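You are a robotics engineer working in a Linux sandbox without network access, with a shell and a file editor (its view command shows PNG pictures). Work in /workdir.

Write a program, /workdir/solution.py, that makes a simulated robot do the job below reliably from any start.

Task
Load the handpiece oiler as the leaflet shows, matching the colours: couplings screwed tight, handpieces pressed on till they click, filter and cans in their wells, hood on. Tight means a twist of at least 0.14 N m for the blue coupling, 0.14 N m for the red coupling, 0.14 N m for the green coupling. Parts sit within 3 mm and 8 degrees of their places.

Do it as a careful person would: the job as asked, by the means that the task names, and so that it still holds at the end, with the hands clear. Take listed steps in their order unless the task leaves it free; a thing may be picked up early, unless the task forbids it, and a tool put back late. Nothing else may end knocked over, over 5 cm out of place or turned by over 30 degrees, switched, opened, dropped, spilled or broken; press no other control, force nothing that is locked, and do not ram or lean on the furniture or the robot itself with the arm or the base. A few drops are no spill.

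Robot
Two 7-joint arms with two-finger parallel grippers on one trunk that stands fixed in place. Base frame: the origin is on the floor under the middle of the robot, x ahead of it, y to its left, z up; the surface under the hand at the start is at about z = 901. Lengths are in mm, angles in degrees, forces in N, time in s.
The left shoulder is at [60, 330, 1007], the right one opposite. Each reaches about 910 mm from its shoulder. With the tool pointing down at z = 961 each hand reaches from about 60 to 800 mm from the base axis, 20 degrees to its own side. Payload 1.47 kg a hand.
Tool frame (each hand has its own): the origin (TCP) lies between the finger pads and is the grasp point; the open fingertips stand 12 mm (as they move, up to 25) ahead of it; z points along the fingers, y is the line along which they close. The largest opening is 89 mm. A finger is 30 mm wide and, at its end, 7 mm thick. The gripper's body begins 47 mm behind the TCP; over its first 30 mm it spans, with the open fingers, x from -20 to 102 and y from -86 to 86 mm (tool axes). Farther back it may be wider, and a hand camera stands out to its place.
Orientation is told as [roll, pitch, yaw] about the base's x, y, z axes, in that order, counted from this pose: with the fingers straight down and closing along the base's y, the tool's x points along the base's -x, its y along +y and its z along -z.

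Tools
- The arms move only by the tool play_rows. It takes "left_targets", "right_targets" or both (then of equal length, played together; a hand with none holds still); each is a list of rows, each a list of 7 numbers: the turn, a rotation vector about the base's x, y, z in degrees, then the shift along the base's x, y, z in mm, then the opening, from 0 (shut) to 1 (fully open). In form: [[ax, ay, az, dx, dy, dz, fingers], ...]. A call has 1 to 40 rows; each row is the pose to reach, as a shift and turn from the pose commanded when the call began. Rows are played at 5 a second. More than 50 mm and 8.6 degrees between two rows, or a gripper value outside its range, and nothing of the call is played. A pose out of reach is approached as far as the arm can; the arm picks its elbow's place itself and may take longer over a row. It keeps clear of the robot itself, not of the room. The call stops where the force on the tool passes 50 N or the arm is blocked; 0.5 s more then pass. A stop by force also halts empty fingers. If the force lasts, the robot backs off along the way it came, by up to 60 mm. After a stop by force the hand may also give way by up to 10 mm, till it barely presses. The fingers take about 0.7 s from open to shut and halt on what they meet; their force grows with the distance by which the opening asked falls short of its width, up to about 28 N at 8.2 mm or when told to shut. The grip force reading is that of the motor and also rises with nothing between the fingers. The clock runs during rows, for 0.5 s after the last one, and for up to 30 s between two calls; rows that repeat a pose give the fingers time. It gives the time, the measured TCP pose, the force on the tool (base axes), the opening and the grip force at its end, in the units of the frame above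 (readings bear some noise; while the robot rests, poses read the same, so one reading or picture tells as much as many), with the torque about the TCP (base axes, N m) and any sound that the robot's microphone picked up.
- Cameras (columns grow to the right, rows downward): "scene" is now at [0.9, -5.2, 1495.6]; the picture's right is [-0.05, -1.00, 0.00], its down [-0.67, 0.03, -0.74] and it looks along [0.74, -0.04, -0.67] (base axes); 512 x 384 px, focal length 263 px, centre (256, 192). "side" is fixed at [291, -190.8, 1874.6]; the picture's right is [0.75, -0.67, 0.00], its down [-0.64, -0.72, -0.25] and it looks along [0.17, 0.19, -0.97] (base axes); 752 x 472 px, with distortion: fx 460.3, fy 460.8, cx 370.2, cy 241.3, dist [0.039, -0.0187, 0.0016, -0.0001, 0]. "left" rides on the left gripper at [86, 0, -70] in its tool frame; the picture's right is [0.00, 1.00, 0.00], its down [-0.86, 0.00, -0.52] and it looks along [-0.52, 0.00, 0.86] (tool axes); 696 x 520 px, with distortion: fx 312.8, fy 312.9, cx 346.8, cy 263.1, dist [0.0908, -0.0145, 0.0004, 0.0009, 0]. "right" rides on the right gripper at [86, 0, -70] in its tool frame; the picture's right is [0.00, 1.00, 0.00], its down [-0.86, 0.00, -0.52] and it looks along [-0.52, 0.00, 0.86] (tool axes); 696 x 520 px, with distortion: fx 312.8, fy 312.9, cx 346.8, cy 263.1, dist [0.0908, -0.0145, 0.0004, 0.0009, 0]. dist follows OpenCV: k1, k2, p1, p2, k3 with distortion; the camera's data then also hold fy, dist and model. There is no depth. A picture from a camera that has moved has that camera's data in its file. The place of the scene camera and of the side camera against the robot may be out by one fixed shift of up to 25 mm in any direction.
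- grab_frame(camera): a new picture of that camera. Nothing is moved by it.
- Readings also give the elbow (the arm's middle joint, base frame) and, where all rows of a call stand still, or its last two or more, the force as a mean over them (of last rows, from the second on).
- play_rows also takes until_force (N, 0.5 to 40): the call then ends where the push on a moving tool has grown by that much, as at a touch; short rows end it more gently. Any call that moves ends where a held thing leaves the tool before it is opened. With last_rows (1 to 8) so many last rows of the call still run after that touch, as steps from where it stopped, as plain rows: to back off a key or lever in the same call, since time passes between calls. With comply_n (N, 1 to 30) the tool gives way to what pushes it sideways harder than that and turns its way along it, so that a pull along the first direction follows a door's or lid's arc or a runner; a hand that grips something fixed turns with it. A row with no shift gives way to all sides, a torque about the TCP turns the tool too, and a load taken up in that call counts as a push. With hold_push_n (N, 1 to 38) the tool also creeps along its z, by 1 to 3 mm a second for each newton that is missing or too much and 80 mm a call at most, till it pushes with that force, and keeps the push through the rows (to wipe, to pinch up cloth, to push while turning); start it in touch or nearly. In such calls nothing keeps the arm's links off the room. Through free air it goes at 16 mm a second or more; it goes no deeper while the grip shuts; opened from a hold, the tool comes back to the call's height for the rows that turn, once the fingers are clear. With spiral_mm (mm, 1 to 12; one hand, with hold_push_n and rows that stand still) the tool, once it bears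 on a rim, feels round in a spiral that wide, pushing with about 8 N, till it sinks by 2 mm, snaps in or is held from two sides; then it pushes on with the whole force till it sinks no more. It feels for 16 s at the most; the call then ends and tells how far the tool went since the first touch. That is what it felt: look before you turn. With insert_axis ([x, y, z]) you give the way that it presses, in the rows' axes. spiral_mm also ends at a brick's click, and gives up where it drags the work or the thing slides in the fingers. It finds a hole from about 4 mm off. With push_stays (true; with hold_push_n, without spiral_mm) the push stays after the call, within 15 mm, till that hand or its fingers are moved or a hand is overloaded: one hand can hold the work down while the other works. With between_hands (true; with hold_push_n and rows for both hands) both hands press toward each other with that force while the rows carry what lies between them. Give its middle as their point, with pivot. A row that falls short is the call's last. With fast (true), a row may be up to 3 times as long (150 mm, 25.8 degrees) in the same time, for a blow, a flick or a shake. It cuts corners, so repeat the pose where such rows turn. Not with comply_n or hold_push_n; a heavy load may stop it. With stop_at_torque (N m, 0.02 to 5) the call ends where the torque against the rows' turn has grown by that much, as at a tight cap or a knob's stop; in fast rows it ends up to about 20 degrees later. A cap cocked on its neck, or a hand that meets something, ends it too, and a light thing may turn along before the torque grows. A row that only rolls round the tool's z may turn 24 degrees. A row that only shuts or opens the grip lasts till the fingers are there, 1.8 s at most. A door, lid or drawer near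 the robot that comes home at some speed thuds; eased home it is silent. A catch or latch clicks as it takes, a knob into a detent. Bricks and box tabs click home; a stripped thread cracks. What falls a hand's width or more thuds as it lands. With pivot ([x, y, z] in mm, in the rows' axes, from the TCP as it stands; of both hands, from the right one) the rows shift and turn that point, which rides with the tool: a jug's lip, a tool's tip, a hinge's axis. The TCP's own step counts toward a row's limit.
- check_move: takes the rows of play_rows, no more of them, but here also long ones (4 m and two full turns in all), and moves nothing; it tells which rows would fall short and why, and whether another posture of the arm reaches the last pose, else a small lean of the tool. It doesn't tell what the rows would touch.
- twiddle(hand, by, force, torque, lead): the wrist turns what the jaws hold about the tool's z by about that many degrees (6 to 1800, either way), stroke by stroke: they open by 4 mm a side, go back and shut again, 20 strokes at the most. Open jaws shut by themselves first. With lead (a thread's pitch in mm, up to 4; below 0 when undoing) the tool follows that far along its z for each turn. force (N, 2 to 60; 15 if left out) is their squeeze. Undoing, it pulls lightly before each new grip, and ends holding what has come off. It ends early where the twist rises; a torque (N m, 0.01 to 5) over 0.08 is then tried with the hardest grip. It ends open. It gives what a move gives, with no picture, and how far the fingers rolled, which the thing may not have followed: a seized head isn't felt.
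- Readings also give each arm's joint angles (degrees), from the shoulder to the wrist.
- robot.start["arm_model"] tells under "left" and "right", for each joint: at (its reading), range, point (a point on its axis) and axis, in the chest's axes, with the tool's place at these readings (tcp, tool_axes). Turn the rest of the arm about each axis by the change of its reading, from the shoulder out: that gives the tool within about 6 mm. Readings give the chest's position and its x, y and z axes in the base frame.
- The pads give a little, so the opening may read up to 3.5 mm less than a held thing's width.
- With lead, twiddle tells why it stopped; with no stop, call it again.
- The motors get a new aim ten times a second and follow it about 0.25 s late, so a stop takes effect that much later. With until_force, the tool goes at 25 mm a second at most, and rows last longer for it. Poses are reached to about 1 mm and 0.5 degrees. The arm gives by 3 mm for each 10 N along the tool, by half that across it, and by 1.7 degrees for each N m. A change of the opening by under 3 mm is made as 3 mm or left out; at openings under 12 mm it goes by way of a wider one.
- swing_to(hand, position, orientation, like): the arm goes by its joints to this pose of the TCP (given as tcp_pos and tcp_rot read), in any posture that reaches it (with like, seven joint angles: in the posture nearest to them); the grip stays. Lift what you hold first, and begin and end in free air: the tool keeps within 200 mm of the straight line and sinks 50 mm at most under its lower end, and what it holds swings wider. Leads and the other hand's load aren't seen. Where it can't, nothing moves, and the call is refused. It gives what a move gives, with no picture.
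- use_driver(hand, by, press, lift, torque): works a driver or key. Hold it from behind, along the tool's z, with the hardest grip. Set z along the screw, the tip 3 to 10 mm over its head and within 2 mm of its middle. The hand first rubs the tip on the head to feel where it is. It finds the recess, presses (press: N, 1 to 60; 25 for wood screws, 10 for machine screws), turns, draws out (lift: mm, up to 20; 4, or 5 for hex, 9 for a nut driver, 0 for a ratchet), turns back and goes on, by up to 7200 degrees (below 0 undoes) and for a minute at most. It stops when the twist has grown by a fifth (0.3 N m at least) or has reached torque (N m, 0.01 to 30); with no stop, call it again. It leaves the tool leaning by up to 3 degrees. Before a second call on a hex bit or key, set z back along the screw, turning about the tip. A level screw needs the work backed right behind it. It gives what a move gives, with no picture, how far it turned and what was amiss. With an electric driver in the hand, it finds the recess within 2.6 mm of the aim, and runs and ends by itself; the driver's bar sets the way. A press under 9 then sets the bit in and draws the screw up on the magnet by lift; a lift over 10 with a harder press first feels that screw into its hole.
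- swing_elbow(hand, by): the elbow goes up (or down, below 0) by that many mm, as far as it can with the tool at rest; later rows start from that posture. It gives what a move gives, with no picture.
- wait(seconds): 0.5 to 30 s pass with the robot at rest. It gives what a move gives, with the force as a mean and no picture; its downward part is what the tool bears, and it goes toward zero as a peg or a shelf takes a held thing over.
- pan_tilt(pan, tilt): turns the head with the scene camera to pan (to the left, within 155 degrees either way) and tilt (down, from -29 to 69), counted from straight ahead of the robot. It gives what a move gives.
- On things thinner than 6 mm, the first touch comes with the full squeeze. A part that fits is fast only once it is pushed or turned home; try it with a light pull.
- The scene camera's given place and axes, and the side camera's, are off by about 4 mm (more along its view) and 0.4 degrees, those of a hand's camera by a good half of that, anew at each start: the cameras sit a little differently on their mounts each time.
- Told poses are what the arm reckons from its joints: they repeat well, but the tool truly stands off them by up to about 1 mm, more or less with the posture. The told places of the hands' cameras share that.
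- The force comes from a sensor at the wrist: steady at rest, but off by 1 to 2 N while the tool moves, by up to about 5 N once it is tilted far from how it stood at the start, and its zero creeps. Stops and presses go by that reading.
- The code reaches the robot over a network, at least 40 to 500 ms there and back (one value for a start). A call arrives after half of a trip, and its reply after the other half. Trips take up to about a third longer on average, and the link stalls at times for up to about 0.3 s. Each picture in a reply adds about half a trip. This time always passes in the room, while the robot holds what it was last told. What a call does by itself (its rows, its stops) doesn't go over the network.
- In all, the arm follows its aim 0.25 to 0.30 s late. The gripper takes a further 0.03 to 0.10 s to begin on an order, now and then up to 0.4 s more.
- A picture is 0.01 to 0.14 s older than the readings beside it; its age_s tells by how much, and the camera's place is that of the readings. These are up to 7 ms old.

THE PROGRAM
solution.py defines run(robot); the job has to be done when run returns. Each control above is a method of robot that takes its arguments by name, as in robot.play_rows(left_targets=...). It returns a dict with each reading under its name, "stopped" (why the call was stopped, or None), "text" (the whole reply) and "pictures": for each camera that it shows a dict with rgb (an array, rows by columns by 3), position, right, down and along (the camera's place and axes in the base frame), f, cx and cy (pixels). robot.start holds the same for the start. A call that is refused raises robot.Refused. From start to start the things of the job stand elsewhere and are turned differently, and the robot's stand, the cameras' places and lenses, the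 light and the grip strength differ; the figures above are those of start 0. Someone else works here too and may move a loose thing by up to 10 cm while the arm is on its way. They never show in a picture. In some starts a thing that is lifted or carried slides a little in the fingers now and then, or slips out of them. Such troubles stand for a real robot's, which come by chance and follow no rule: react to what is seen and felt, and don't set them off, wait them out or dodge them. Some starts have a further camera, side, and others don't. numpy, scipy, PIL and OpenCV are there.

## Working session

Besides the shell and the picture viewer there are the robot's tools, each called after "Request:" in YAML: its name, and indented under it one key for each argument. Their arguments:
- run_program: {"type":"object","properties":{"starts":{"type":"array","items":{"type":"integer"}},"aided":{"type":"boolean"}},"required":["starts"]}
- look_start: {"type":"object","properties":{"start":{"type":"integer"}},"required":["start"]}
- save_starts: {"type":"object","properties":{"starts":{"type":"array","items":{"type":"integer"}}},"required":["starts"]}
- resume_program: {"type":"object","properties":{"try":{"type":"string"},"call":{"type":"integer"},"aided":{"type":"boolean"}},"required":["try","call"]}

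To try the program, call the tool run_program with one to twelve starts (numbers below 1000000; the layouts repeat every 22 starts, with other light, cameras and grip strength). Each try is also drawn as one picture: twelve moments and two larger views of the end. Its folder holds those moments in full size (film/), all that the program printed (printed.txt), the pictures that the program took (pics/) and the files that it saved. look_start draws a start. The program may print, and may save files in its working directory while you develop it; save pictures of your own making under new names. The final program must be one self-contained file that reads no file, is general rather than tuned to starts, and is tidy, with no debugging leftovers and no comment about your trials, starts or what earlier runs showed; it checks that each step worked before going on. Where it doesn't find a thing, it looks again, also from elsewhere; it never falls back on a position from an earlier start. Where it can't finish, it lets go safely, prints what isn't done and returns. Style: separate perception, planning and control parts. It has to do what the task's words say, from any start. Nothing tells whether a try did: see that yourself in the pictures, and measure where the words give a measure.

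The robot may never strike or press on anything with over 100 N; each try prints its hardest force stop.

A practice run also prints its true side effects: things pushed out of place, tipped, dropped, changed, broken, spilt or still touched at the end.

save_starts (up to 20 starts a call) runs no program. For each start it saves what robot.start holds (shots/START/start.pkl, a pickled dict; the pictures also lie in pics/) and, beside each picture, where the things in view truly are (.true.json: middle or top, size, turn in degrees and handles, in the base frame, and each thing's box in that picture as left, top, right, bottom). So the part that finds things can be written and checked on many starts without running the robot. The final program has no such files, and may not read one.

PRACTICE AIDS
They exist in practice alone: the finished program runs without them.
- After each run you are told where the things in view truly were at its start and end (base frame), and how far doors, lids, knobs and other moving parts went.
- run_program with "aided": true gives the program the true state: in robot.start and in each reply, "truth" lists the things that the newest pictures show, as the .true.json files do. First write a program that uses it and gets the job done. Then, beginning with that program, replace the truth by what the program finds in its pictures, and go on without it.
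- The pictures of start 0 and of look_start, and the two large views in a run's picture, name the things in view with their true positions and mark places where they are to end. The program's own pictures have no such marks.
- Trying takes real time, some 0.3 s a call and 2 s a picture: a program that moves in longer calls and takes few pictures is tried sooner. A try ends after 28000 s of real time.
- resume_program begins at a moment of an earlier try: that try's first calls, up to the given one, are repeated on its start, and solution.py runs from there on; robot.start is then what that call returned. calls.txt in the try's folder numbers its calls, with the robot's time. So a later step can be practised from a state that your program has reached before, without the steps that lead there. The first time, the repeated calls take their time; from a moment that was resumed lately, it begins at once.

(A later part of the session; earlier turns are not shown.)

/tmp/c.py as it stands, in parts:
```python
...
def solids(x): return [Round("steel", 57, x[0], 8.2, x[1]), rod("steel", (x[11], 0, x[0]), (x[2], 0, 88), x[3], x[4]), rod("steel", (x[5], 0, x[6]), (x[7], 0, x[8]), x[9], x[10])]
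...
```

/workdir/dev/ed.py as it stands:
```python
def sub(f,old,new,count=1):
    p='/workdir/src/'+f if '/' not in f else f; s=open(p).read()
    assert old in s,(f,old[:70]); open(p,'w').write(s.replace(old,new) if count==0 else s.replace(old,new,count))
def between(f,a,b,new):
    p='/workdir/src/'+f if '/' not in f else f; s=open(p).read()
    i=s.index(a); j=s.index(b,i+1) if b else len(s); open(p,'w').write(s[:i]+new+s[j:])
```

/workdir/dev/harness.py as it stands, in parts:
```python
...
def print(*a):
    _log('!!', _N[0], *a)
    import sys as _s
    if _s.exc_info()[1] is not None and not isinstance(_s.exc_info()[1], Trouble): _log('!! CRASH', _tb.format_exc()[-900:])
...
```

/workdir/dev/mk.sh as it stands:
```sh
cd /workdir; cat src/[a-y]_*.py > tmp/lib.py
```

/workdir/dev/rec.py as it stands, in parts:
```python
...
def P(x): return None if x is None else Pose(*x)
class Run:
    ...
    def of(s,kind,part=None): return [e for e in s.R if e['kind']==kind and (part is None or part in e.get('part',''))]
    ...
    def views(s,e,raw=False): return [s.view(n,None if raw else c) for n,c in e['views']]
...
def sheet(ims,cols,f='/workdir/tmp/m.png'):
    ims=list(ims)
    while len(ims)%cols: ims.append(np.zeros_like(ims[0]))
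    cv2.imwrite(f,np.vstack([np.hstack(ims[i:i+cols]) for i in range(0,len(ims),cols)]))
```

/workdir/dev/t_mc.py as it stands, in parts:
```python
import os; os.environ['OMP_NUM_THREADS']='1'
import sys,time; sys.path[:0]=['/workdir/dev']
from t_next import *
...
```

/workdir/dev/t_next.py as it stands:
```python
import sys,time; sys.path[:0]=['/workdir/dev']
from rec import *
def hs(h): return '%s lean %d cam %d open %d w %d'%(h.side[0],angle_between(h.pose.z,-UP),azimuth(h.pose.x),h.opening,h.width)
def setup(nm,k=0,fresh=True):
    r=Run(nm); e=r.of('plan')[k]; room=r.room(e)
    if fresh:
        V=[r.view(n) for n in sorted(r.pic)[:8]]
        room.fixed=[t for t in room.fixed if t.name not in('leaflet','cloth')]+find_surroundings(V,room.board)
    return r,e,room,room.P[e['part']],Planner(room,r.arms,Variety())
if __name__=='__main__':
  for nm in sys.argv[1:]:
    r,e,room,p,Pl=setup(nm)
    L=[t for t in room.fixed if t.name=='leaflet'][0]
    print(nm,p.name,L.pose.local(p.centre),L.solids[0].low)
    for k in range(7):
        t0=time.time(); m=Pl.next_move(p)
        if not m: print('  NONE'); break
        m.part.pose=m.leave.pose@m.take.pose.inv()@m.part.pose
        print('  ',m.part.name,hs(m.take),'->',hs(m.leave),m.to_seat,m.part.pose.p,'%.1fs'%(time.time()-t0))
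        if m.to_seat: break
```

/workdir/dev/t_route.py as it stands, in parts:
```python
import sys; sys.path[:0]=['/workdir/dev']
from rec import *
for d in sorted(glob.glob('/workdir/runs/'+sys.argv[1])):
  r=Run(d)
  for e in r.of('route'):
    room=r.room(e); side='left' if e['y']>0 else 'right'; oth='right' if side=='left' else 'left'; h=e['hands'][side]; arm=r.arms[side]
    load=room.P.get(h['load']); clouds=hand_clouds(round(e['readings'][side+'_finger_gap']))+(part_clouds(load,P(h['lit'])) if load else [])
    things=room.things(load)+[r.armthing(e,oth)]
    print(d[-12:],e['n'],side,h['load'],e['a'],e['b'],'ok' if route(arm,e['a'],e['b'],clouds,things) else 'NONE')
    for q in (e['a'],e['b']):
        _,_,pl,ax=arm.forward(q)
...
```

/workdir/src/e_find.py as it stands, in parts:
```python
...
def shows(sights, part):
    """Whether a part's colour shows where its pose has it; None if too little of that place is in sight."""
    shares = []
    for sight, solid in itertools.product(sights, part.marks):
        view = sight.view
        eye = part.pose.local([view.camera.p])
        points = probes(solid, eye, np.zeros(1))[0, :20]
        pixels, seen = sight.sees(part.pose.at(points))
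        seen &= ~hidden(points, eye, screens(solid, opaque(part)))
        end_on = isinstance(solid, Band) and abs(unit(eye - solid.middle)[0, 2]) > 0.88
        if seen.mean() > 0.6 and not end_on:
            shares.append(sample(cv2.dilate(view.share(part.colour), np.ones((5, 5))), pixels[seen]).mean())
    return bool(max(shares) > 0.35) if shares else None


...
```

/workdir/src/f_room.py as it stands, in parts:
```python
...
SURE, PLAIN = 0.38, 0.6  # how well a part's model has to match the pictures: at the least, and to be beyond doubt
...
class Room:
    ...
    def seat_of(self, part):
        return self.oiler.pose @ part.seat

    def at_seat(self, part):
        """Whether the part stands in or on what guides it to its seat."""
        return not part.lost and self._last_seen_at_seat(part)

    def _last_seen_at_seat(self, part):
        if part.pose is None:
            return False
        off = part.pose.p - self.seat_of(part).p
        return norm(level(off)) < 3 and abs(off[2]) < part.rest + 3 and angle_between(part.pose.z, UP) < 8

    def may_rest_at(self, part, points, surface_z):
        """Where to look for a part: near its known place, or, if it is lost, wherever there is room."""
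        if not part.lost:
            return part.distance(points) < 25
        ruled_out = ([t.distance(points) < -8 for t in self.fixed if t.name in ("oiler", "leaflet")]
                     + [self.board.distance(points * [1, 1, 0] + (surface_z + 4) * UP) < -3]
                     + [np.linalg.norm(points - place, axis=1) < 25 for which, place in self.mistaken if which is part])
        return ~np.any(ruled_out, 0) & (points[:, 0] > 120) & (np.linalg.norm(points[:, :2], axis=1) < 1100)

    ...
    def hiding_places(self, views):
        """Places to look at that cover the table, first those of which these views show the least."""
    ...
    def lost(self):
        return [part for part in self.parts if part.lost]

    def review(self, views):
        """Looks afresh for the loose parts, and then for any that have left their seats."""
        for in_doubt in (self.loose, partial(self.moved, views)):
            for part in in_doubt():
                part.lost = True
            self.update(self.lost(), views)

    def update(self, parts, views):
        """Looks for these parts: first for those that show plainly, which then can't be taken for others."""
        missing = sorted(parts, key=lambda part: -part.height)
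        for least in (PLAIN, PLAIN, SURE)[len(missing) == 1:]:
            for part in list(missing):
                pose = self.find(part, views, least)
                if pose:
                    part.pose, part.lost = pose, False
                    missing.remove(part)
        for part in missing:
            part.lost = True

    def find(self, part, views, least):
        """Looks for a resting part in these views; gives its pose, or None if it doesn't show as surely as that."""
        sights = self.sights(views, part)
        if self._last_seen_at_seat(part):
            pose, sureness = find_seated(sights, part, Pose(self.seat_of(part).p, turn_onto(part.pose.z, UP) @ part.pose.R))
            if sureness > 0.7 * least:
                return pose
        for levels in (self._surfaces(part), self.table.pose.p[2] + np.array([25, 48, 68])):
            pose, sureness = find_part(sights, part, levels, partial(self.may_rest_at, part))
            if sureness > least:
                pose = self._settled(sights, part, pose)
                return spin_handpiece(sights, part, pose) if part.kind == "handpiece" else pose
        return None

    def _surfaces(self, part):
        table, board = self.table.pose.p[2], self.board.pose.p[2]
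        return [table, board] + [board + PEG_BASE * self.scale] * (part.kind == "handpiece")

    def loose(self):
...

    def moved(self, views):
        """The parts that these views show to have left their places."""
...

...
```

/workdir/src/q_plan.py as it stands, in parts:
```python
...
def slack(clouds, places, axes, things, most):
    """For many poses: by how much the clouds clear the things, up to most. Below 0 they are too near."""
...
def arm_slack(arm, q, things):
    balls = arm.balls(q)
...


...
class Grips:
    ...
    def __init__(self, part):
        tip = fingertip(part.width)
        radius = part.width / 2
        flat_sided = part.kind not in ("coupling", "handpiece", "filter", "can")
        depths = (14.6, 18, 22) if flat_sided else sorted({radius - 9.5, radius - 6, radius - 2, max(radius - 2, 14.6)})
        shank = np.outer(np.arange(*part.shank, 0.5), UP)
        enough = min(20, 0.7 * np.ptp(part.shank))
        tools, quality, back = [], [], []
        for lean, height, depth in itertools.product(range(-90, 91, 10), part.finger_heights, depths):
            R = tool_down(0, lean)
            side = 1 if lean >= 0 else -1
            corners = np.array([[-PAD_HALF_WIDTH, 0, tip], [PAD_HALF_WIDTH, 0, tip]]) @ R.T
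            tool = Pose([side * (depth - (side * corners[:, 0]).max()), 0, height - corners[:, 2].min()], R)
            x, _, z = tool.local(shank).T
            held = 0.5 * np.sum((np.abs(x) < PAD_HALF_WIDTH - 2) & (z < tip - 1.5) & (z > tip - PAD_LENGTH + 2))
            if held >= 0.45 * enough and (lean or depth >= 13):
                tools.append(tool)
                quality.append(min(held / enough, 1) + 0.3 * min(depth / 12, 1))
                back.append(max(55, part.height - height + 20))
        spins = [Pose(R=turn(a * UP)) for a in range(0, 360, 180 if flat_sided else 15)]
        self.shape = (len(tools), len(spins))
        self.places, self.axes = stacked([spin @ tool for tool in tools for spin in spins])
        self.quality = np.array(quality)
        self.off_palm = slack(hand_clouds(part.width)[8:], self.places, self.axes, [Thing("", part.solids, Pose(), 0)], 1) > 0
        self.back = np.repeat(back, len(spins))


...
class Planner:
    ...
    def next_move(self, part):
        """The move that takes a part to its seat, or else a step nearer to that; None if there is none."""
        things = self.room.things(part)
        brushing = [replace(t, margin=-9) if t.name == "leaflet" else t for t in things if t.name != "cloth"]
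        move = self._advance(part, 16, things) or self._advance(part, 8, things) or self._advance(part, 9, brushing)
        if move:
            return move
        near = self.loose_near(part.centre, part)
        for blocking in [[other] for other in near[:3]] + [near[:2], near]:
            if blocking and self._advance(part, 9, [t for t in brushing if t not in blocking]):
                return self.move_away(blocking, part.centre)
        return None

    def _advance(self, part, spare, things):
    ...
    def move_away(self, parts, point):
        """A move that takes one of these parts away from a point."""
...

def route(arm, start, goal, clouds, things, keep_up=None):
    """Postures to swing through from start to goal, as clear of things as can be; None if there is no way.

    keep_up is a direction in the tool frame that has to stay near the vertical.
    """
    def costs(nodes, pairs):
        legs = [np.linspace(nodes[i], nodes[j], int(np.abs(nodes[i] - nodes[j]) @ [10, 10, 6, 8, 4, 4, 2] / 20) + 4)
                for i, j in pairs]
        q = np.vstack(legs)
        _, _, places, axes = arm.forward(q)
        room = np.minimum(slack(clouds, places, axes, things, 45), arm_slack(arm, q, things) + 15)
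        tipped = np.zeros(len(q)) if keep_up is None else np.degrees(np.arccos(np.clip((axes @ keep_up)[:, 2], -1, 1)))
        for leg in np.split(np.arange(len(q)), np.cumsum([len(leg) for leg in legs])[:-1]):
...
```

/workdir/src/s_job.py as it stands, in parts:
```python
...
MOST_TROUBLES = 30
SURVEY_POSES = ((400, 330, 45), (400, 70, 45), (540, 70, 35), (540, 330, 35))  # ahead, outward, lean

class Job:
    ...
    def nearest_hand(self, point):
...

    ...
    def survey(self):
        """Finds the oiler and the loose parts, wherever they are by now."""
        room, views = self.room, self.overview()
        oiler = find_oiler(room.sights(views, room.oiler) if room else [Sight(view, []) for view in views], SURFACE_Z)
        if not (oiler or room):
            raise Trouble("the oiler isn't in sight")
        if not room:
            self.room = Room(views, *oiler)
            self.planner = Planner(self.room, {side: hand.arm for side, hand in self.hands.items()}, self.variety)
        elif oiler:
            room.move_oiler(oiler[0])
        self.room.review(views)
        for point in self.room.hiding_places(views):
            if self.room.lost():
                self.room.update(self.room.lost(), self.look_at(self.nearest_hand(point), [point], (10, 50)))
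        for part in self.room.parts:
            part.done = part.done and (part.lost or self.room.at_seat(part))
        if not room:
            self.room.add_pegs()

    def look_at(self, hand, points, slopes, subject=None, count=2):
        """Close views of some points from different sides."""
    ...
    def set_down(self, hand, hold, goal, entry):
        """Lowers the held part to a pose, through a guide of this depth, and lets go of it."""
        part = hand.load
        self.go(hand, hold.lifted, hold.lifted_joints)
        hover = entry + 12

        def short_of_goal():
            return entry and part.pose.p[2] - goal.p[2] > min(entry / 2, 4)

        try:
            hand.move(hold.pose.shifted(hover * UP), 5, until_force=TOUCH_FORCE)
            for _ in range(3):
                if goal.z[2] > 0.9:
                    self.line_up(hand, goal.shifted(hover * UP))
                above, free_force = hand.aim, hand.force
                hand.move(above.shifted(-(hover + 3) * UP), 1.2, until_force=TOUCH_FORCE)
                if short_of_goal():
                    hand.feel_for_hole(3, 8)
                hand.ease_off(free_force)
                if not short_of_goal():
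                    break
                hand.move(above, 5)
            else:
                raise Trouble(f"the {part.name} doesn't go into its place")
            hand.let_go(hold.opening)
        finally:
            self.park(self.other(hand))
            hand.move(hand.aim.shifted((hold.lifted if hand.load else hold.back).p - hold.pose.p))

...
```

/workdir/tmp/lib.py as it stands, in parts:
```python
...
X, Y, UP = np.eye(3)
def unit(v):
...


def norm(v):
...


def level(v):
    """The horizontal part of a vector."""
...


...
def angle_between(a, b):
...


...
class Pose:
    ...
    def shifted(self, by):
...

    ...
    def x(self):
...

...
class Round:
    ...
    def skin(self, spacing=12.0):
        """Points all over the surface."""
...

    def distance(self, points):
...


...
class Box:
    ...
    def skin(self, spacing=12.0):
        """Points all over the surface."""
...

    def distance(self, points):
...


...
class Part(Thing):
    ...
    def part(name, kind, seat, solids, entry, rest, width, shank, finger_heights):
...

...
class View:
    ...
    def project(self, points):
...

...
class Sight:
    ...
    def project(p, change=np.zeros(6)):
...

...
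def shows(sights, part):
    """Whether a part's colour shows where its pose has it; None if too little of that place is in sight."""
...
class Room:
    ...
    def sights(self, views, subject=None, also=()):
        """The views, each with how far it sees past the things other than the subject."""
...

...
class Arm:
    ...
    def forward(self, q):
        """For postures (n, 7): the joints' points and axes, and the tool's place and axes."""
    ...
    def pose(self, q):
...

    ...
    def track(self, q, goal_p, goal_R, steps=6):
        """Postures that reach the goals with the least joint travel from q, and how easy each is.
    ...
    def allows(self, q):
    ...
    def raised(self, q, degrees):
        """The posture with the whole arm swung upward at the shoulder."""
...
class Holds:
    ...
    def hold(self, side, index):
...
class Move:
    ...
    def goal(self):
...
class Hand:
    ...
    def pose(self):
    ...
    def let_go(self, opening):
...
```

```bash
cd /workdir && cat > tmp/e.py <<'E'
import sys; sys.path[:0]=['/workdir/dev']
from ed import *
sub('q_plan.py','''        for lean, height, depth in itertools.product(range(-90, 91, 10), part.finger_heights, depths):''',
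'''        for lean, height, depth in itertools.product(range(-130, 131, 10), part.finger_heights, depths):''')
sub('q_plan.py','''            if blocking and self._advance(part, 9, [t for t in brushing if t not in blocking]):
                return self.move_away(blocking, part.centre)
''','''            move = self.move_away(blocking, part.centre)
            if move and self._advance(part, 9, [t for t in brushing if t not in blocking]):
                return move
''')
sub('q_plan.py','''def route(arm, start, goal, clouds, things, keep_up=None):
    """Postures to swing through from start to goal, as clear of things as can be; None if there is no way.

    keep_up is a direction in the tool frame that has to stay near the vertical.
    """''','''def route(arm, start, goal, clouds, things, keep_up=None):
    """Postures to swing through from start to goal, as clear of things as can be; None if there is no way.

    keep_up is a direction in the tool frame that has to stay near the vertical.
    """''')
E
python3 tmp/e.py && sh dev/mk.sh && python3 dev/t_route.py '01[56]_*' && python3 dev/t_mc.py 2 4 3 5 6 8 15 18
```

```text
s/015_start0 660 right cleaner can [45.1 14.9  0.4 87.8 -0.2 77.2  0.6] [ 18.7  32.7   0.   54.4  -0.   93.  158.3] ok
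    [[ 448.8   64.5 1030.3]] []
    [[ 643.8 -131.9 1073.5]] []
s/015_start0 751 right oil can [36.5 36.   2.7 57.5 -3.1 76.6  9. ] [28.3 35.4  0.  52.4 -0.5 82.2  3.1] ok
    [[ 597.8   84.3 1039.9]] []
    [[ 650.3  -13.9 1076.1]] []
s/015_start0 797 right oil can [ 41.3 -25.8   1.2 133.6   1.1  62.3  -3.1] [28.3 35.4  0.  52.4 -0.5 82.2  3.1] ok
    [[ 343.3  -66.2 1032.6]] []
    [[ 650.4  -13.8 1075.8]] []
s/015_start0 842 right oil can [ 41.9 -25.3   0.7 133.3   0.8  62.   -2.6] [28.3 35.4  0.  52.5 -0.5 82.2  3. ] ok
    [[ 345.4  -64.4 1032.3]] []
    [[ 650.2  -13.9 1076. ]] []
/015_start16 361 left None [ 1.2  4.   5.2 94.8 14.9 79.9 93.9] [ 51.1 -29.8   0.  147.  -73.8  44.6  99.6] NONE
    [[ 556.1  215.5 1082.9]] []
    [[ 418.1   68.1 1065.2]] []
/015_start16 774 right None [  -2.3   25.    -1.2   86.3   61.2   82.5 -110.3] [  50.1  -28.3    0.   130.   -20.6   54.9 -136.5] NONE
    [[ 648.9 -158.5 1052. ]] []
    [[ 377.3  -37.  1110.5]] []
/016_start14 80 right None [ -0.8  14.2  -3.2  86.6  14.9  72.8 112.5] [-5.6 37.3 -0.1 60.3 10.1 81.7 92.8] NONE
    [[ 640.4 -313.9 1059.9]] []
    [[ 709.2 -353.1  996.9]] [('red handpiece', np.float64(15.8), 173)]
/016_start14 122 right blue coupling [-3.6 37.8 -2.4 61.1 11.5 81.  90.3] [ 47.1 -27.9   0.1 141.4 -10.6  68.1 -78.7] NONE
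    [[ 709.9 -346.7  987. ]] []
    [[ 307.4 -116.9  979.4]] []
/016_start14 122 right blue coupling [-3.6 37.8 -2.4 61.1 11.5 81.  90.3] [ 41.4 -19.6   0.  132.3  -1.9  77.  -10.4] NONE
    [[ 709.9 -346.7  987. ]] []
    [[ 312.3 -117.   983.7]] []
/016_start17 290 left None [ 1.3  5.5  5.5 95.1 14.9 78.1 93.8] [ 43.2 -26.1  -0.  147.9 -86.8  24.2 101.5] NONE
    [[ 563.8  212.4 1070. ]] []
    [[ 422.3   33.3 1042.2]] []
/016_start17 385 left None [ 49.5 -17.4   2.2 140.1 -84.6  31.1 104.7] [-38.9 -35.4   0.  112.2   0.7  93.2  -3.8] NONE
    [[ 419.2  -23.6 1042.7]] []
    [[ 300.  520. 1200.]] []
/016_start22 149 left None [ 14.6  -4.1   3.6 106.8  13.7  69.4 119.3] [ 50.2 -20.7  -0.  142.3 -89.9  17.4 100.4] NONE
    [[ 513.4  129.8 1074.7]] []
    [[ 379.6  -51.9 1051.1]] []
/016_start30 523 left None [ 45.7 -11.9   2.1 135.5 -88.4  27.8 106.3] [-38.9 -35.4   0.  112.2   0.7  93.2  -3.8] NONE
    [[ 451.1  -30.  1038.2]] [('arm', np.float64(4.5), 108)]
    [[ 300.  520. 1200.]] []
3/2 [  69. -283.] az 88: NOROUTE2 [r 9 -1 53 w 37] [r 9 127 43 w 27] 7s
3/3 [ -16. -268.] az 290: [r 17 -71 43 w 27] [r 9 127 43 w 27] 12s
5/2 [ -35. -270.] az 293: [r 9 -66 42 w 26] [r 9 131 42 w 26] 12s
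5/3 [  59. -236.] az 54: [gh r 9 26 30 w 20] NOROUTE2 [r 9 -35 52 w 36] [r 9 126 42 w 26] 22s
6/2 [  -2. -237.] az 296: [r 39 -63 34 w 26] [r 20 126 42 w 26] 12s
6/3 [ -20. -270.] az 64: [r 15 64 42 w 26] [r 19 126 42 w 26] 10s
8/2 [ 179. -268.] az 34: [r 19 -145 40 w 24] [r 9 135 40 w 24] 11s
8/3 [  66. -262.] az 141: [gh r 0 32 29 w 19] [r 9 51 49 w 33] [r 9 150 40 w 24] 19s
15/2 [  92. -259.] az 312: [r 14 -47 41 w 25] [r 9 127 41 w 25] 12s
15/3 [ 161. -253.] az 80: [r 17 -96 41 w 25] [r 10 127 41 w 25] 11s
18/2 [ 165. -265.] az 199: [r 19 -160 41 w 25] 4s
18/3 [  -1. -285.] az 229: [gh r 0 29 30 w 20] [r 0 139 51 w 35] [r 20 119 41 w 25] 13s
```

```bash
cd /workdir && cat > tmp/e.py <<'E'
import sys; sys.path[:0]=['/workdir/dev']
from ed import *
between('q_plan.py','def route(',None,'''def route(arm, start, goal, clouds, things, keep_up=None):
    """Postures to swing through from start to goal, as clear of things as can be; None if there is no way.

    keep_up is a direction in the tool frame that has to stay near the vertical.
    """
    def room_at(q):
        return np.minimum(slack(clouds, *arm.forward(q)[2:], things, 45), arm_slack(arm, q, things) + 15)

    def costs(nodes, pairs, clearance):
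        legs = [np.linspace(nodes[i], nodes[j], int(np.abs(nodes[i] - nodes[j]) @ [10, 10, 6, 8, 4, 4, 2] / 20) + 4)
                for i, j in pairs]
        q = np.vstack(legs)
        room, axes = room_at(q), arm.forward(q)[3]
        tipped = np.zeros(len(q)) if keep_up is None else np.degrees(np.arccos(np.clip((axes @ keep_up)[:, 2], -1, 1)))
        for leg in np.split(np.arange(len(q)), np.cumsum([len(leg) for leg in legs])[:-1]):
            ends, gone = leg[[0, -1]], 0.5 * np.maximum(np.arange(len(leg)) - 5, 0) - 1
            needed = np.minimum(np.minimum(room[ends[0]] + gone, room[ends[1]] + gone[::-1]), clearance)
            fine = (room[leg] >= needed).all() and (room[leg] < -2).sum() < 6 and tipped[leg].max() < tipped[ends].max() + 12
            yield 15 + len(leg) + (((45 - room[leg]) / 10) ** 2).sum() if fine else np.inf

    def over_the_way():
        ends = arm.forward([start, goal])[2]
        for share in (0, 1, 0.35, 0.65):
            q, place = start + share * (goal - start), ends[0] + share * (ends[1] - ends[0])
            inward = unit(level(arm.shoulder - place))
            shifts = ((60, 0), (130, 0), (60, 70), (130, 100), (210, 0), (210, 140))[::1 if share in (0, 1) else 3]
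            places = np.array([place + rise * UP + pull * inward for rise, pull in shifts])
            axes = np.tile(arm.pose(q).R, (len(places), 1, 1))
            postures, ease = arm.track(np.tile(q, (len(places), 1)), places, axes, steps=10)
            postures = np.vstack([postures[ease > -0.7], arm.raised(q, 5), arm.raised(q, 11)])
            yield from postures[arm.allows(postures) & (room_at(postures) > 14)]

    def round_the_ends():
        scatter = np.random.default_rng(0).uniform(-1, 1, (120, 7)) * [1, 1, 0.3, 1.5, 2, 2, 3]
        for q, spread in itertools.product((start, goal), (5, 12, 25)):
            postures = q + spread * scatter
            yield from postures[np.argsort(-room_at(postures) * arm.allows(postures))[:4]]

    def straightened(a, b):
        """The postures after a up to b, with more between them where the tool's way is much bent."""
        places = arm.forward(np.linspace(a, b, 7))[2]
        stray = np.linalg.norm(places - np.linspace(places[0], places[-1], 7), axis=1).max()
        if stray < 90 and places[:, 2].min() > places[[0, -1], 2].min() - 20:
            return [b]
        return straightened(a, (a + b) / 2) + straightened((a + b) / 2, b)

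    nodes = [start, goal]
    if next(costs(nodes, [(0, 1)], 14)) < 130:
        return straightened(start, goal)
    for stopovers, clearance in ((over_the_way, 14), (round_the_ends, 6)):
        nodes += stopovers()
        pairs = list(itertools.combinations(range(len(nodes)), 2))
        graph = np.full((len(nodes), len(nodes)), np.inf)
        graph[tuple(np.transpose(pairs))] = list(costs(nodes, pairs, clearance))
        onward = dijkstra(graph, directed=False, indices=1, return_predecessors=True)[1]
        way, at = [], 0
        while onward[at] >= 0:
            way += straightened(nodes[at], nodes[onward[at]])
            at = onward[at]
        if way:
            return way
    return None


''')
E
python3 tmp/e.py && sh dev/mk.sh && time python3 dev/t_route.py '01[56]_*' | grep -v "^    " && python3 dev/t_mc.py 2 4 3 5
```

```text
s/015_start0 660 right cleaner can [45.1 14.9  0.4 87.8 -0.2 77.2  0.6] [ 18.7  32.7   0.   54.4  -0.   93.  158.3] ok
s/015_start0 751 right oil can [36.5 36.   2.7 57.5 -3.1 76.6  9. ] [28.3 35.4  0.  52.4 -0.5 82.2  3.1] ok
s/015_start0 797 right oil can [ 41.3 -25.8   1.2 133.6   1.1  62.3  -3.1] [28.3 35.4  0.  52.4 -0.5 82.2  3.1] ok
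s/015_start0 842 right oil can [ 41.9 -25.3   0.7 133.3   0.8  62.   -2.6] [28.3 35.4  0.  52.5 -0.5 82.2  3. ] ok
/015_start16 361 left None [ 1.2  4.   5.2 94.8 14.9 79.9 93.9] [ 51.1 -29.8   0.  147.  -73.8  44.6  99.6] ok
/015_start16 774 right None [  -2.3   25.    -1.2   86.3   61.2   82.5 -110.3] [  50.1  -28.3    0.   130.   -20.6   54.9 -136.5] ok
/016_start14 80 right None [ -0.8  14.2  -3.2  86.6  14.9  72.8 112.5] [-5.6 37.3 -0.1 60.3 10.1 81.7 92.8] ok
/016_start14 122 right blue coupling [-3.6 37.8 -2.4 61.1 11.5 81.  90.3] [ 47.1 -27.9   0.1 141.4 -10.6  68.1 -78.7] ok
/016_start14 122 right blue coupling [-3.6 37.8 -2.4 61.1 11.5 81.  90.3] [ 41.4 -19.6   0.  132.3  -1.9  77.  -10.4] ok
/016_start17 290 left None [ 1.3  5.5  5.5 95.1 14.9 78.1 93.8] [ 43.2 -26.1  -0.  147.9 -86.8  24.2 101.5] NONE
/016_start17 385 left None [ 49.5 -17.4   2.2 140.1 -84.6  31.1 104.7] [-38.9 -35.4   0.  112.2   0.7  93.2  -3.8] ok
/016_start22 149 left None [ 14.6  -4.1   3.6 106.8  13.7  69.4 119.3] [ 50.2 -20.7  -0.  142.3 -89.9  17.4 100.4] ok
/016_start30 523 left None [ 45.7 -11.9   2.1 135.5 -88.4  27.8 106.3] [-38.9 -35.4   0.  112.2   0.7  93.2  -3.8] ok
3/2 [  69. -283.] az 88: [r 9 -1 53 w 37] [r 9 127 43 w 27] 11s
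3/3 [ -16. -268.] az 290: [r 17 -71 43 w 27] [r 9 127 43 w 27] 11s
5/2 [ -35. -270.] az 293: [r 9 -66 42 w 26] [r 9 131 42 w 26] 11s
5/3 [  59. -236.] az 54: [gh r 9 26 30 w 20] [r 9 -35 52 w 36] [r 9 126 42 w 26] 25s
real	1m6.309s
user	1m4.067s
sys	0m2.284s
```

```bash
cd /workdir && grep -n "find splash hood" runs/016_start14/log.txt runs/016_start22/log.txt | cut -c1-200; cat > tmp/a.py <<'E'
import sys; sys.path[:0]=['/workdir/dev']
from rec import *
ims=[]
for nm,n in (('016_start14',349),('016_start22',959)):
    r=Run(nm); E=[e for e in r.of('find','hood') if abs(e['n']-n)<3]; e=E[0]; room=r.room(e); p=room.P['splash hood']
    t=e['truth']['splash hood']; print(nm,[x['n'] for x in E],t['centre'],t['tilt'],p.pose and p.pose.p)
    V=r.views(e); print([ (v.n,shows(room.sights([v],p),p)) for v in V])
    for v in V[:4]+V[5:7]:
        im=v.raw[:,:,::-1].copy(); c=v.project(p.centre).astype(int); cv2.circle(im,tuple(c.tolist()),25,(0,0,255),1); ims.append(cv2.resize(im,(348,260)))
sheet(ims,6 if 0 else 3)
E
python3 tmp/a.py
```

```text
runs/016_start14/log.txt:24:    find splash hood foot [773.  103.9 912.7] tilt 0.0 az 0 yaw -7.6 | TRUE(27) err [-3.  -2.1  0.2] tilt 0 yaw -8 (0.5s)
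runs/016_start14/log.txt:105:    find splash hood foot [772.5 103.6 913.2] tilt 0.0 az 0 yaw -8.1 | TRUE(107) err [-3.5 -2.4  0.6] tilt 0 yaw -8 (0.4s)
runs/016_start14/log.txt:164:    find splash hood foot [771.8 103.  913.9] tilt 0.0 az 0 yaw -8.4 | TRUE(152) err [-4.2 -3.   1.3] tilt 0 yaw -8 (0.5s)
runs/016_start14/log.txt:262:    find splash hood foot [771.6 101.9 914.5] tilt 0.0 az 0 yaw -8.0 | TRUE(240) err [-4.4 -4.1  2. ] tilt 0 yaw -8 (0.5s)
runs/016_start14/log.txt:435:    find splash hood foot [729.8 -50.  958.7] tilt 90.0 az 32 yaw -148.5 | TRUE(349) err [  17.2 -117.1  -28.3] tilt 0 yaw -8 (1.0s)
runs/016_start14/log.txt:503:    find splash hood None (1.3s)
runs/016_start14/log.txt:516:    find splash hood foot [731.6 176.1 953.6] tilt 90.0 az 171 yaw -9.0 | TRUE(386) err [ 1.1 -1.2 -6.4] tilt 90 yaw -9 (0.6s)
runs/016_start22/log.txt:24:    find splash hood foot [699.4 133.9 908.1] tilt 0.0 az 0 yaw -3.5 | TRUE(27) err [-0.6 -0.1 -1.1] tilt 0 yaw -5 (0.7s)
runs/016_start22/log.txt:706:    find splash hood foot [699.7 133.7 908.1] tilt 0.0 az 0 yaw -3.3 | TRUE(665) err [-0.3 -0.3 -1.1] tilt 0 yaw -5 (0.9s)
runs/016_start22/log.txt:937:    find splash hood foot [699.4 134.1 908.1] tilt 0.0 az 0 yaw -4.6 | TRUE(870) err [-0.6  0.1 -1.1] tilt 0 yaw -5 (0.2s)
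runs/016_start22/log.txt:1025:    find splash hood foot [361.6 -27.8 936. ] tilt 90.0 az 135 yaw 134.7 | TRUE(959) err [  4.1 -40.  -34. ] tilt 0 yaw -35 (0.4s)
runs/016_start22/log.txt:1034:    find splash hood None (0.4s)
runs/016_start22/log.txt:1036:    find splash hood foot [160.6 167.5 939. ] tilt 90.0 az -36 yaw 144.1 | TRUE(966) err [-92.5  66.4 -31. ] tilt 0 yaw -35 (0.2s)
runs/016_start22/log.txt:1064:    find splash hood foot [349.7  54.6 900.4] tilt 0.0 az 0 yaw -28.5 | TRUE(997) err [-0.3  0.6 -0.8] tilt 0 yaw -29 (0.5s)
runs/016_start22/log.txt:1072:    find splash hood foot [349.8  54.5 900.4] tilt 0.0 az 0 yaw -28.8 | TRUE(1005) err [-0.2  0.5 -0.8] tilt 0 yaw -29 (0.1s)
runs/016_start22/log.txt:1115:    find splash hood foot [567.3 -62.9 943.6] tilt 0.1 az 52 yaw 175.1 seatoff [-0.   0.2  0. ] | TRUE(1044) err [-0.6  0.3 -1.6] tilt 0 yaw 176 (0.1s)
016_start14 [349] [776.0, 106.0, 987.0] 0 [771.6 101.9 914.5]
[(327, None), (330, None), (333, None), (336, None), (340, None), (343, None), (346, None), (349, None)]
016_start22 [959] [309.0, 61.0, 970.0] 0 [310.4  59.5 906.5]
[(937, None), (940, None), (943, None), (946, None), (950, None), (953, None), (956, None), (959, None)]
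```

View /workdir/tmp/m.png

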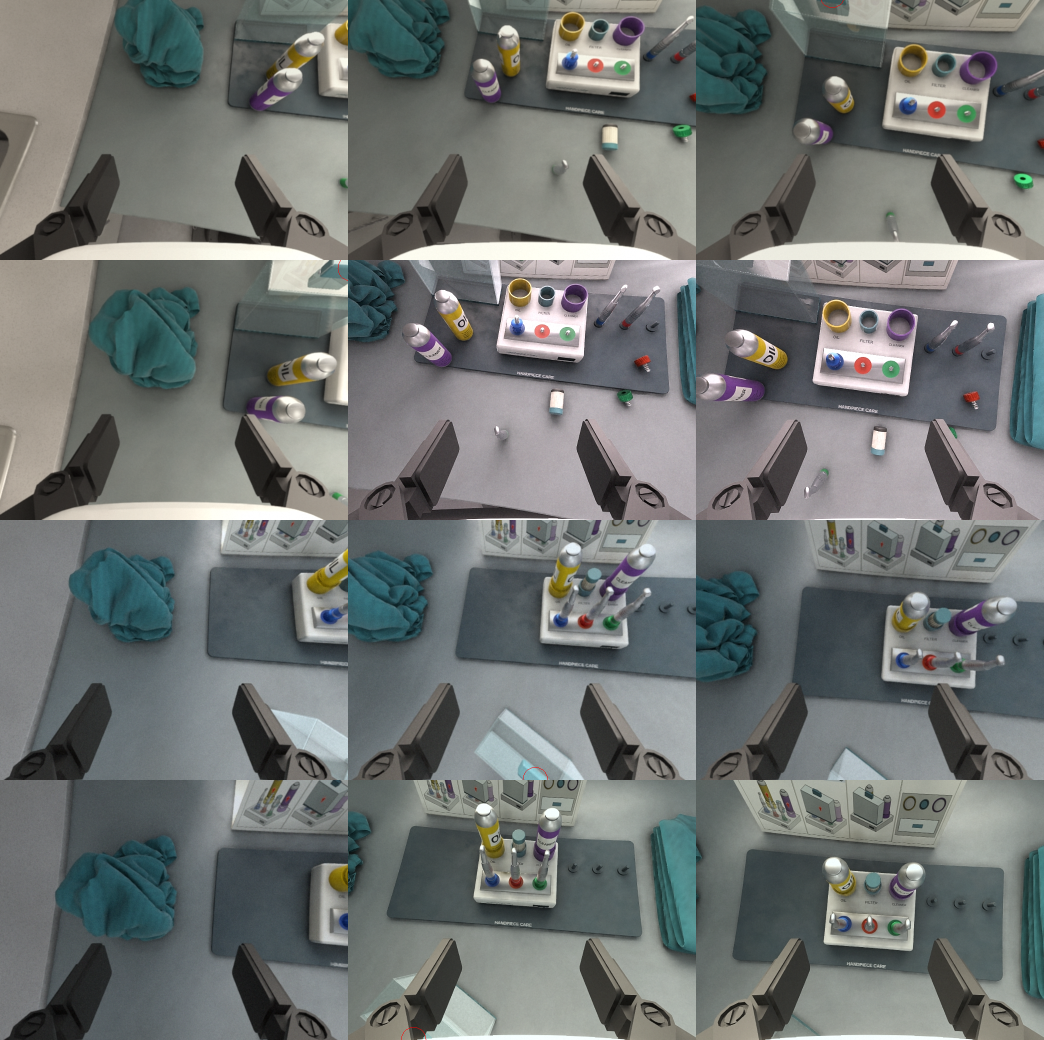

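```bash
cd /workdir && cat > tmp/e.py <<'E'
import sys; sys.path[:0]=['/workdir/dev']
from ed import *
between('f_room.py','    def review(self','    def update(','''    def review(self, views):
        """Brings the parts' poses up to date as far as these views show them."""
        for part in self.loose():
            if part.kind != "hood":
                part.pose = self.find(part, views, PLAIN) or part.pose
        for _ in range(2):
            for part in self.moved(views):
                part.lost = True
            self.update(self.lost(), views)

    @contextmanager
    def searching(self):
        """Keeps the hands higher than a part that hasn't been found may stand."""
        self.fixed.append(replace(self.table, pose=self.table.pose.shifted(max(p.height for p in self.parts) * UP)))
        try:
            yield
        finally:
            self.fixed.pop()

''')
between('f_room.py','    def at_seat(self','    def may_rest_at','''    def at_seat(self, part):
        """Whether the part stands in or on what guides it to its seat."""
        return not part.lost and self.near_seat(part, 3)

    def near_seat(self, part, within=12):
        """Whether the part stood within so many mm of its seat when it was last seen."""
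        if part.pose is None:
            return False
        off = part.pose.p - self.seat_of(part).p
        return norm(level(off)) < within and abs(off[2]) < part.rest + within and angle_between(part.pose.z, UP) < within + 5

''')
sub('f_room.py','if self._last_seen_at_seat(part):','if self.near_seat(part):')
sub('f_room.py','''            if sureness > least:
                pose = self._settled''','''            if sureness > least and (part.kind != "hood" or self._hood_can_be(sights, replace(part, pose=pose))):
                pose = self._settled''')
sub('f_room.py','''    def _surfaces(self''','''    def _hood_can_be(self, sights, hood):
        """The hood is known by its knob alone. A lost one has to show twice, and there has to be room for its body."""
        body = hood.pose.at(hood.solids[1].skin())
        return (sum(bool(shows([sight], hood)) for sight in sights) >= 2 * hood.lost
                and min(t.distance(body).min() for t in self.fixed if t.name in ("oiler", "leaflet")) > -15)

    def _surfaces(self''')
sub('e_find.py','max(shares) > 0.35','max(shares) > 0.22')
sub('s_job.py','''        for point in self.room.hiding_places(views):
            if self.room.lost():
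                self.room.update(self.room.lost(), self.look_at(self.nearest_hand(point), [point], (10, 50)))
''','''        for point in self.room.hiding_places(views):
            if self.room.lost():
                with self.room.searching():
                    closer = self.look_at(self.nearest_hand(point), [point, point + 110 * UP], (5, 50), count=3)
                self.room.update(self.room.lost(), closer)
''')
sub('s_job.py','SURVEY_POSES = ((400, 330, 45), (400, 70, 45), (540, 70, 35), (540, 330, 35))  # ahead, outward, lean',
 'SURVEY_POSES = ((400, 330, 45), (400, 70, 45), (540, 70, 35), (520, 150, 62), (540, 330, 40))  # ahead, outward, lean')
sub('s_job.py','''            hand.let_go(hold.opening)
''','''            hand.let_go(hold.opening)
            if entry:
                part.pose = part.pose.shifted(level(goal.p - part.pose.p))
''')
E
python3 tmp/e.py && sh dev/mk.sh && python3 dev/t_held.py '016_*'
```

```text
016_start14 199 blue coupling v3 prior [ 0.8 -0.3  2.8] -2 fit [ 4.2 -2.9  2.8] -2 s0.70
016_start15 198 red coupling v3 prior [0.1 1.  0.5] -5 fit [ 0.2  1.4 -1.2] -5 s0.80
016_start17 137 red coupling v3 prior [-0.1 -0.2  2.6] -5 fit [ 0.4  1.3 -0.9] -5 s0.85; 296 blue handpiece v3 prior [-0.8 -0.6  4.3] -1 fit [ 0.3 -0.4  0.9] -1 s0.79; 514 green handpiece v3 prior [-1.  -0.7  3.9] 0 fit [-0.4  0.1  0.5] 0 s0.76; 642 cleaner can v3 prior [ 0.9 -0.5  3. ] 0 fit [ 0.4 -0.7  0.4] 0 s0.66; 762 splash hood v3 prior [ 0.1 -0.1 -0.5] 0 fit [ 2.  -0.3  2.9] 0 s0.93
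016_start19 79 blue coupling v3 prior [-0.7 -0.2 -1.3] -9 fit [-1.1 -0.5  1.2] -9 s0.65; 301 green coupling v3 prior [ 1.5  1.2 -2.6] 0 fit [-0.1 -0.7 -0.3] 1 s0.91; 768 splash hood v3 prior [-1.5 -0.7 -2. ] 0 fit [ 0.4 -1.1  8.9] 0 s0.85; 777 splash hood v3 prior [ 0.5 -0.9  8.2] 0 fit [ 1.  -1.   9.9] 0 s0.87; 791 splash hood v3 prior [-0.7 -0.3  8.2] -1 fit [-1.  -0.2  9.4] -1 s0.73; 803 splash hood v3 prior [ 1.6 -1.   9.7] -1 fit [ 1.5 -1.  10. ] -1 s0.84; 870 splash hood v3 prior [ 0.6 -1.3 -1.6] 0 fit [ 4.6 -2.1 -7.6] 0 s0.47
016_start2 77 blue coupling v3 prior [-1.7 -0.9  0.9] -6 fit [-1.4 -1.  -0.5] -6 s0.85; 332 green coupling v3 prior [-2.8 -1.1  2.2] -8 fit [-1.4 -0.3 -0.5] -8 s0.87; 882 splash hood v3 prior [ 0.1 -0.2  4.5] 0 fit [ 2.  -0.   3.7] 0 s0.88; 899 splash hood v3 prior [ 0.9 -0.   2.4] -0 fit [ 1.5 -0.3  3.8] -0 s0.90; 916 splash hood v3 prior [-0.5 -1.1  3.5] -0 fit [-0.1 -1.4  4.8] -0 s0.91; 1034 splash hood v3 prior [0.6 0.  4.3] -1 fit [ 3.2 -0.   2.4] -1 s0.89
016_start22 315 blue handpiece v3 prior [-0.5 -0.4  3.3] 0 fit [-0.6 -0.4  0.3] 0 s0.83; 470 green handpiece v3 prior [0.  1.2 4.1] 0 fit [-0.8  0.6  0.3] 0 s0.79; 890 splash hood v3 prior [-0.7 -0.4  0.1] 0 fit [ 1.2 -0.5  5.2] 0 s0.91; 905 splash hood v3 prior [ 1.  -0.7  4.6] -0 fit [ 1.5 -0.8  6.3] -0 s0.93; 918 splash hood v3 prior [1.5 0.2 6.3] 0 fit [1.6 0.1 6. ] 0 s0.91
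016_start27 221 green coupling v3 prior [ 0.9 -0.8  0.4] -3 fit [ 0.9 -0.9  0.1] -3 s0.87; 705 splash hood v3 prior [-0.4 -0.5 -0.8] 0 fit [ 2.4 -0.5  4.4] 0 s0.76; 719 splash hood v3 prior [ 0.9 -0.1  4.2] -1 fit [-2.5 -0.3 -1.6] -2 s0.68
016_start30 603 mist filter v3 prior [ 0.  -2.6 -2. ] 0 fit [-0.4 -0.9 -1.5] 0 s0.82
coupling 28 rms xy0 xy z0 z t0 t [1.36, 1.27, 1.53, 0.94, 3.02, 3.02] sure [0.58, 0.85]
handpiece 29 rms xy0 xy z0 z t0 t [1.54, 0.86, 1.65, 0.79, 0.78, 0.78] sure [0.7, 0.8]
filter 11 rms xy0 xy z0 z t0 t [1.57, 0.96, 0.96, 0.78, 0.46, 0.46] sure [0.51, 0.72]
can 18 rms xy0 xy z0 z t0 t [1.21, 0.78, 1.53, 0.81, 0.49, 0.48] sure [0.56, 0.65]
hood 21 rms xy0 xy z0 z t0 t [1.09, 2.02, 4.21, 5.44, 0.5, 0.51] sure [0.47, 0.87]
```

```bash
cd /workdir && cat dev/v_held.py && python3 dev/v_held.py 60 016_start19:768 016_start22:890 016_start14:199 016_start19:79
```

```text
import sys; sys.path[:0]=['/workdir/dev']
from t_held import *
ims=[]
for a in sys.argv[2:]:
    run,n=a.split(':'); r=Run(run); e=r.at(int(n),'held'); room,p,S,tool=setup(r,e); t=e['truth'][p.name]
    pose,s=find_held(S,p,tool); tp=p.pose.shifted(t['centre']-mid(p,p.pose))
    print(a,'prior err',mid(p,p.pose)-t['centre'],'fit',mid(p,pose)-t['centre'],round(s,2),colour_match(S,p,[tp,pose]).round(2).tolist())
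    for k in S: ims.append(crop(k.view,tp.at(p.key.middle),float(sys.argv[1]),330,[(x,[visible_outline(k,x,so,opaque(p))[0] for so in coloured(p)],c) for x,c in((tp,(0,255,0)),(pose,(0,0,255)))]))
    while len(ims)%3: ims.append(ims[0]*0)
sheet(ims,3)
016_start19:768 prior err [-0.6  0.6 -3.1] fit [1.4 0.2 7.8] 0.85 [0.84, 0.77]
016_start22:890 prior err [-1.2 -0.3 -0.7] fit [ 0.7 -0.5  4.5] 0.91 [0.81, 0.9]
016_start14:199 prior err [ 0.2 -1.   0.5] fit [ 3.6 -3.6  0.5] 0.7 [0.77, 0.89]
016_start19:79 prior err [ 0.4  0.5 -3.9] fit [ 0.   0.2 -1.4] 0.65 [0.67, 0.66]
```

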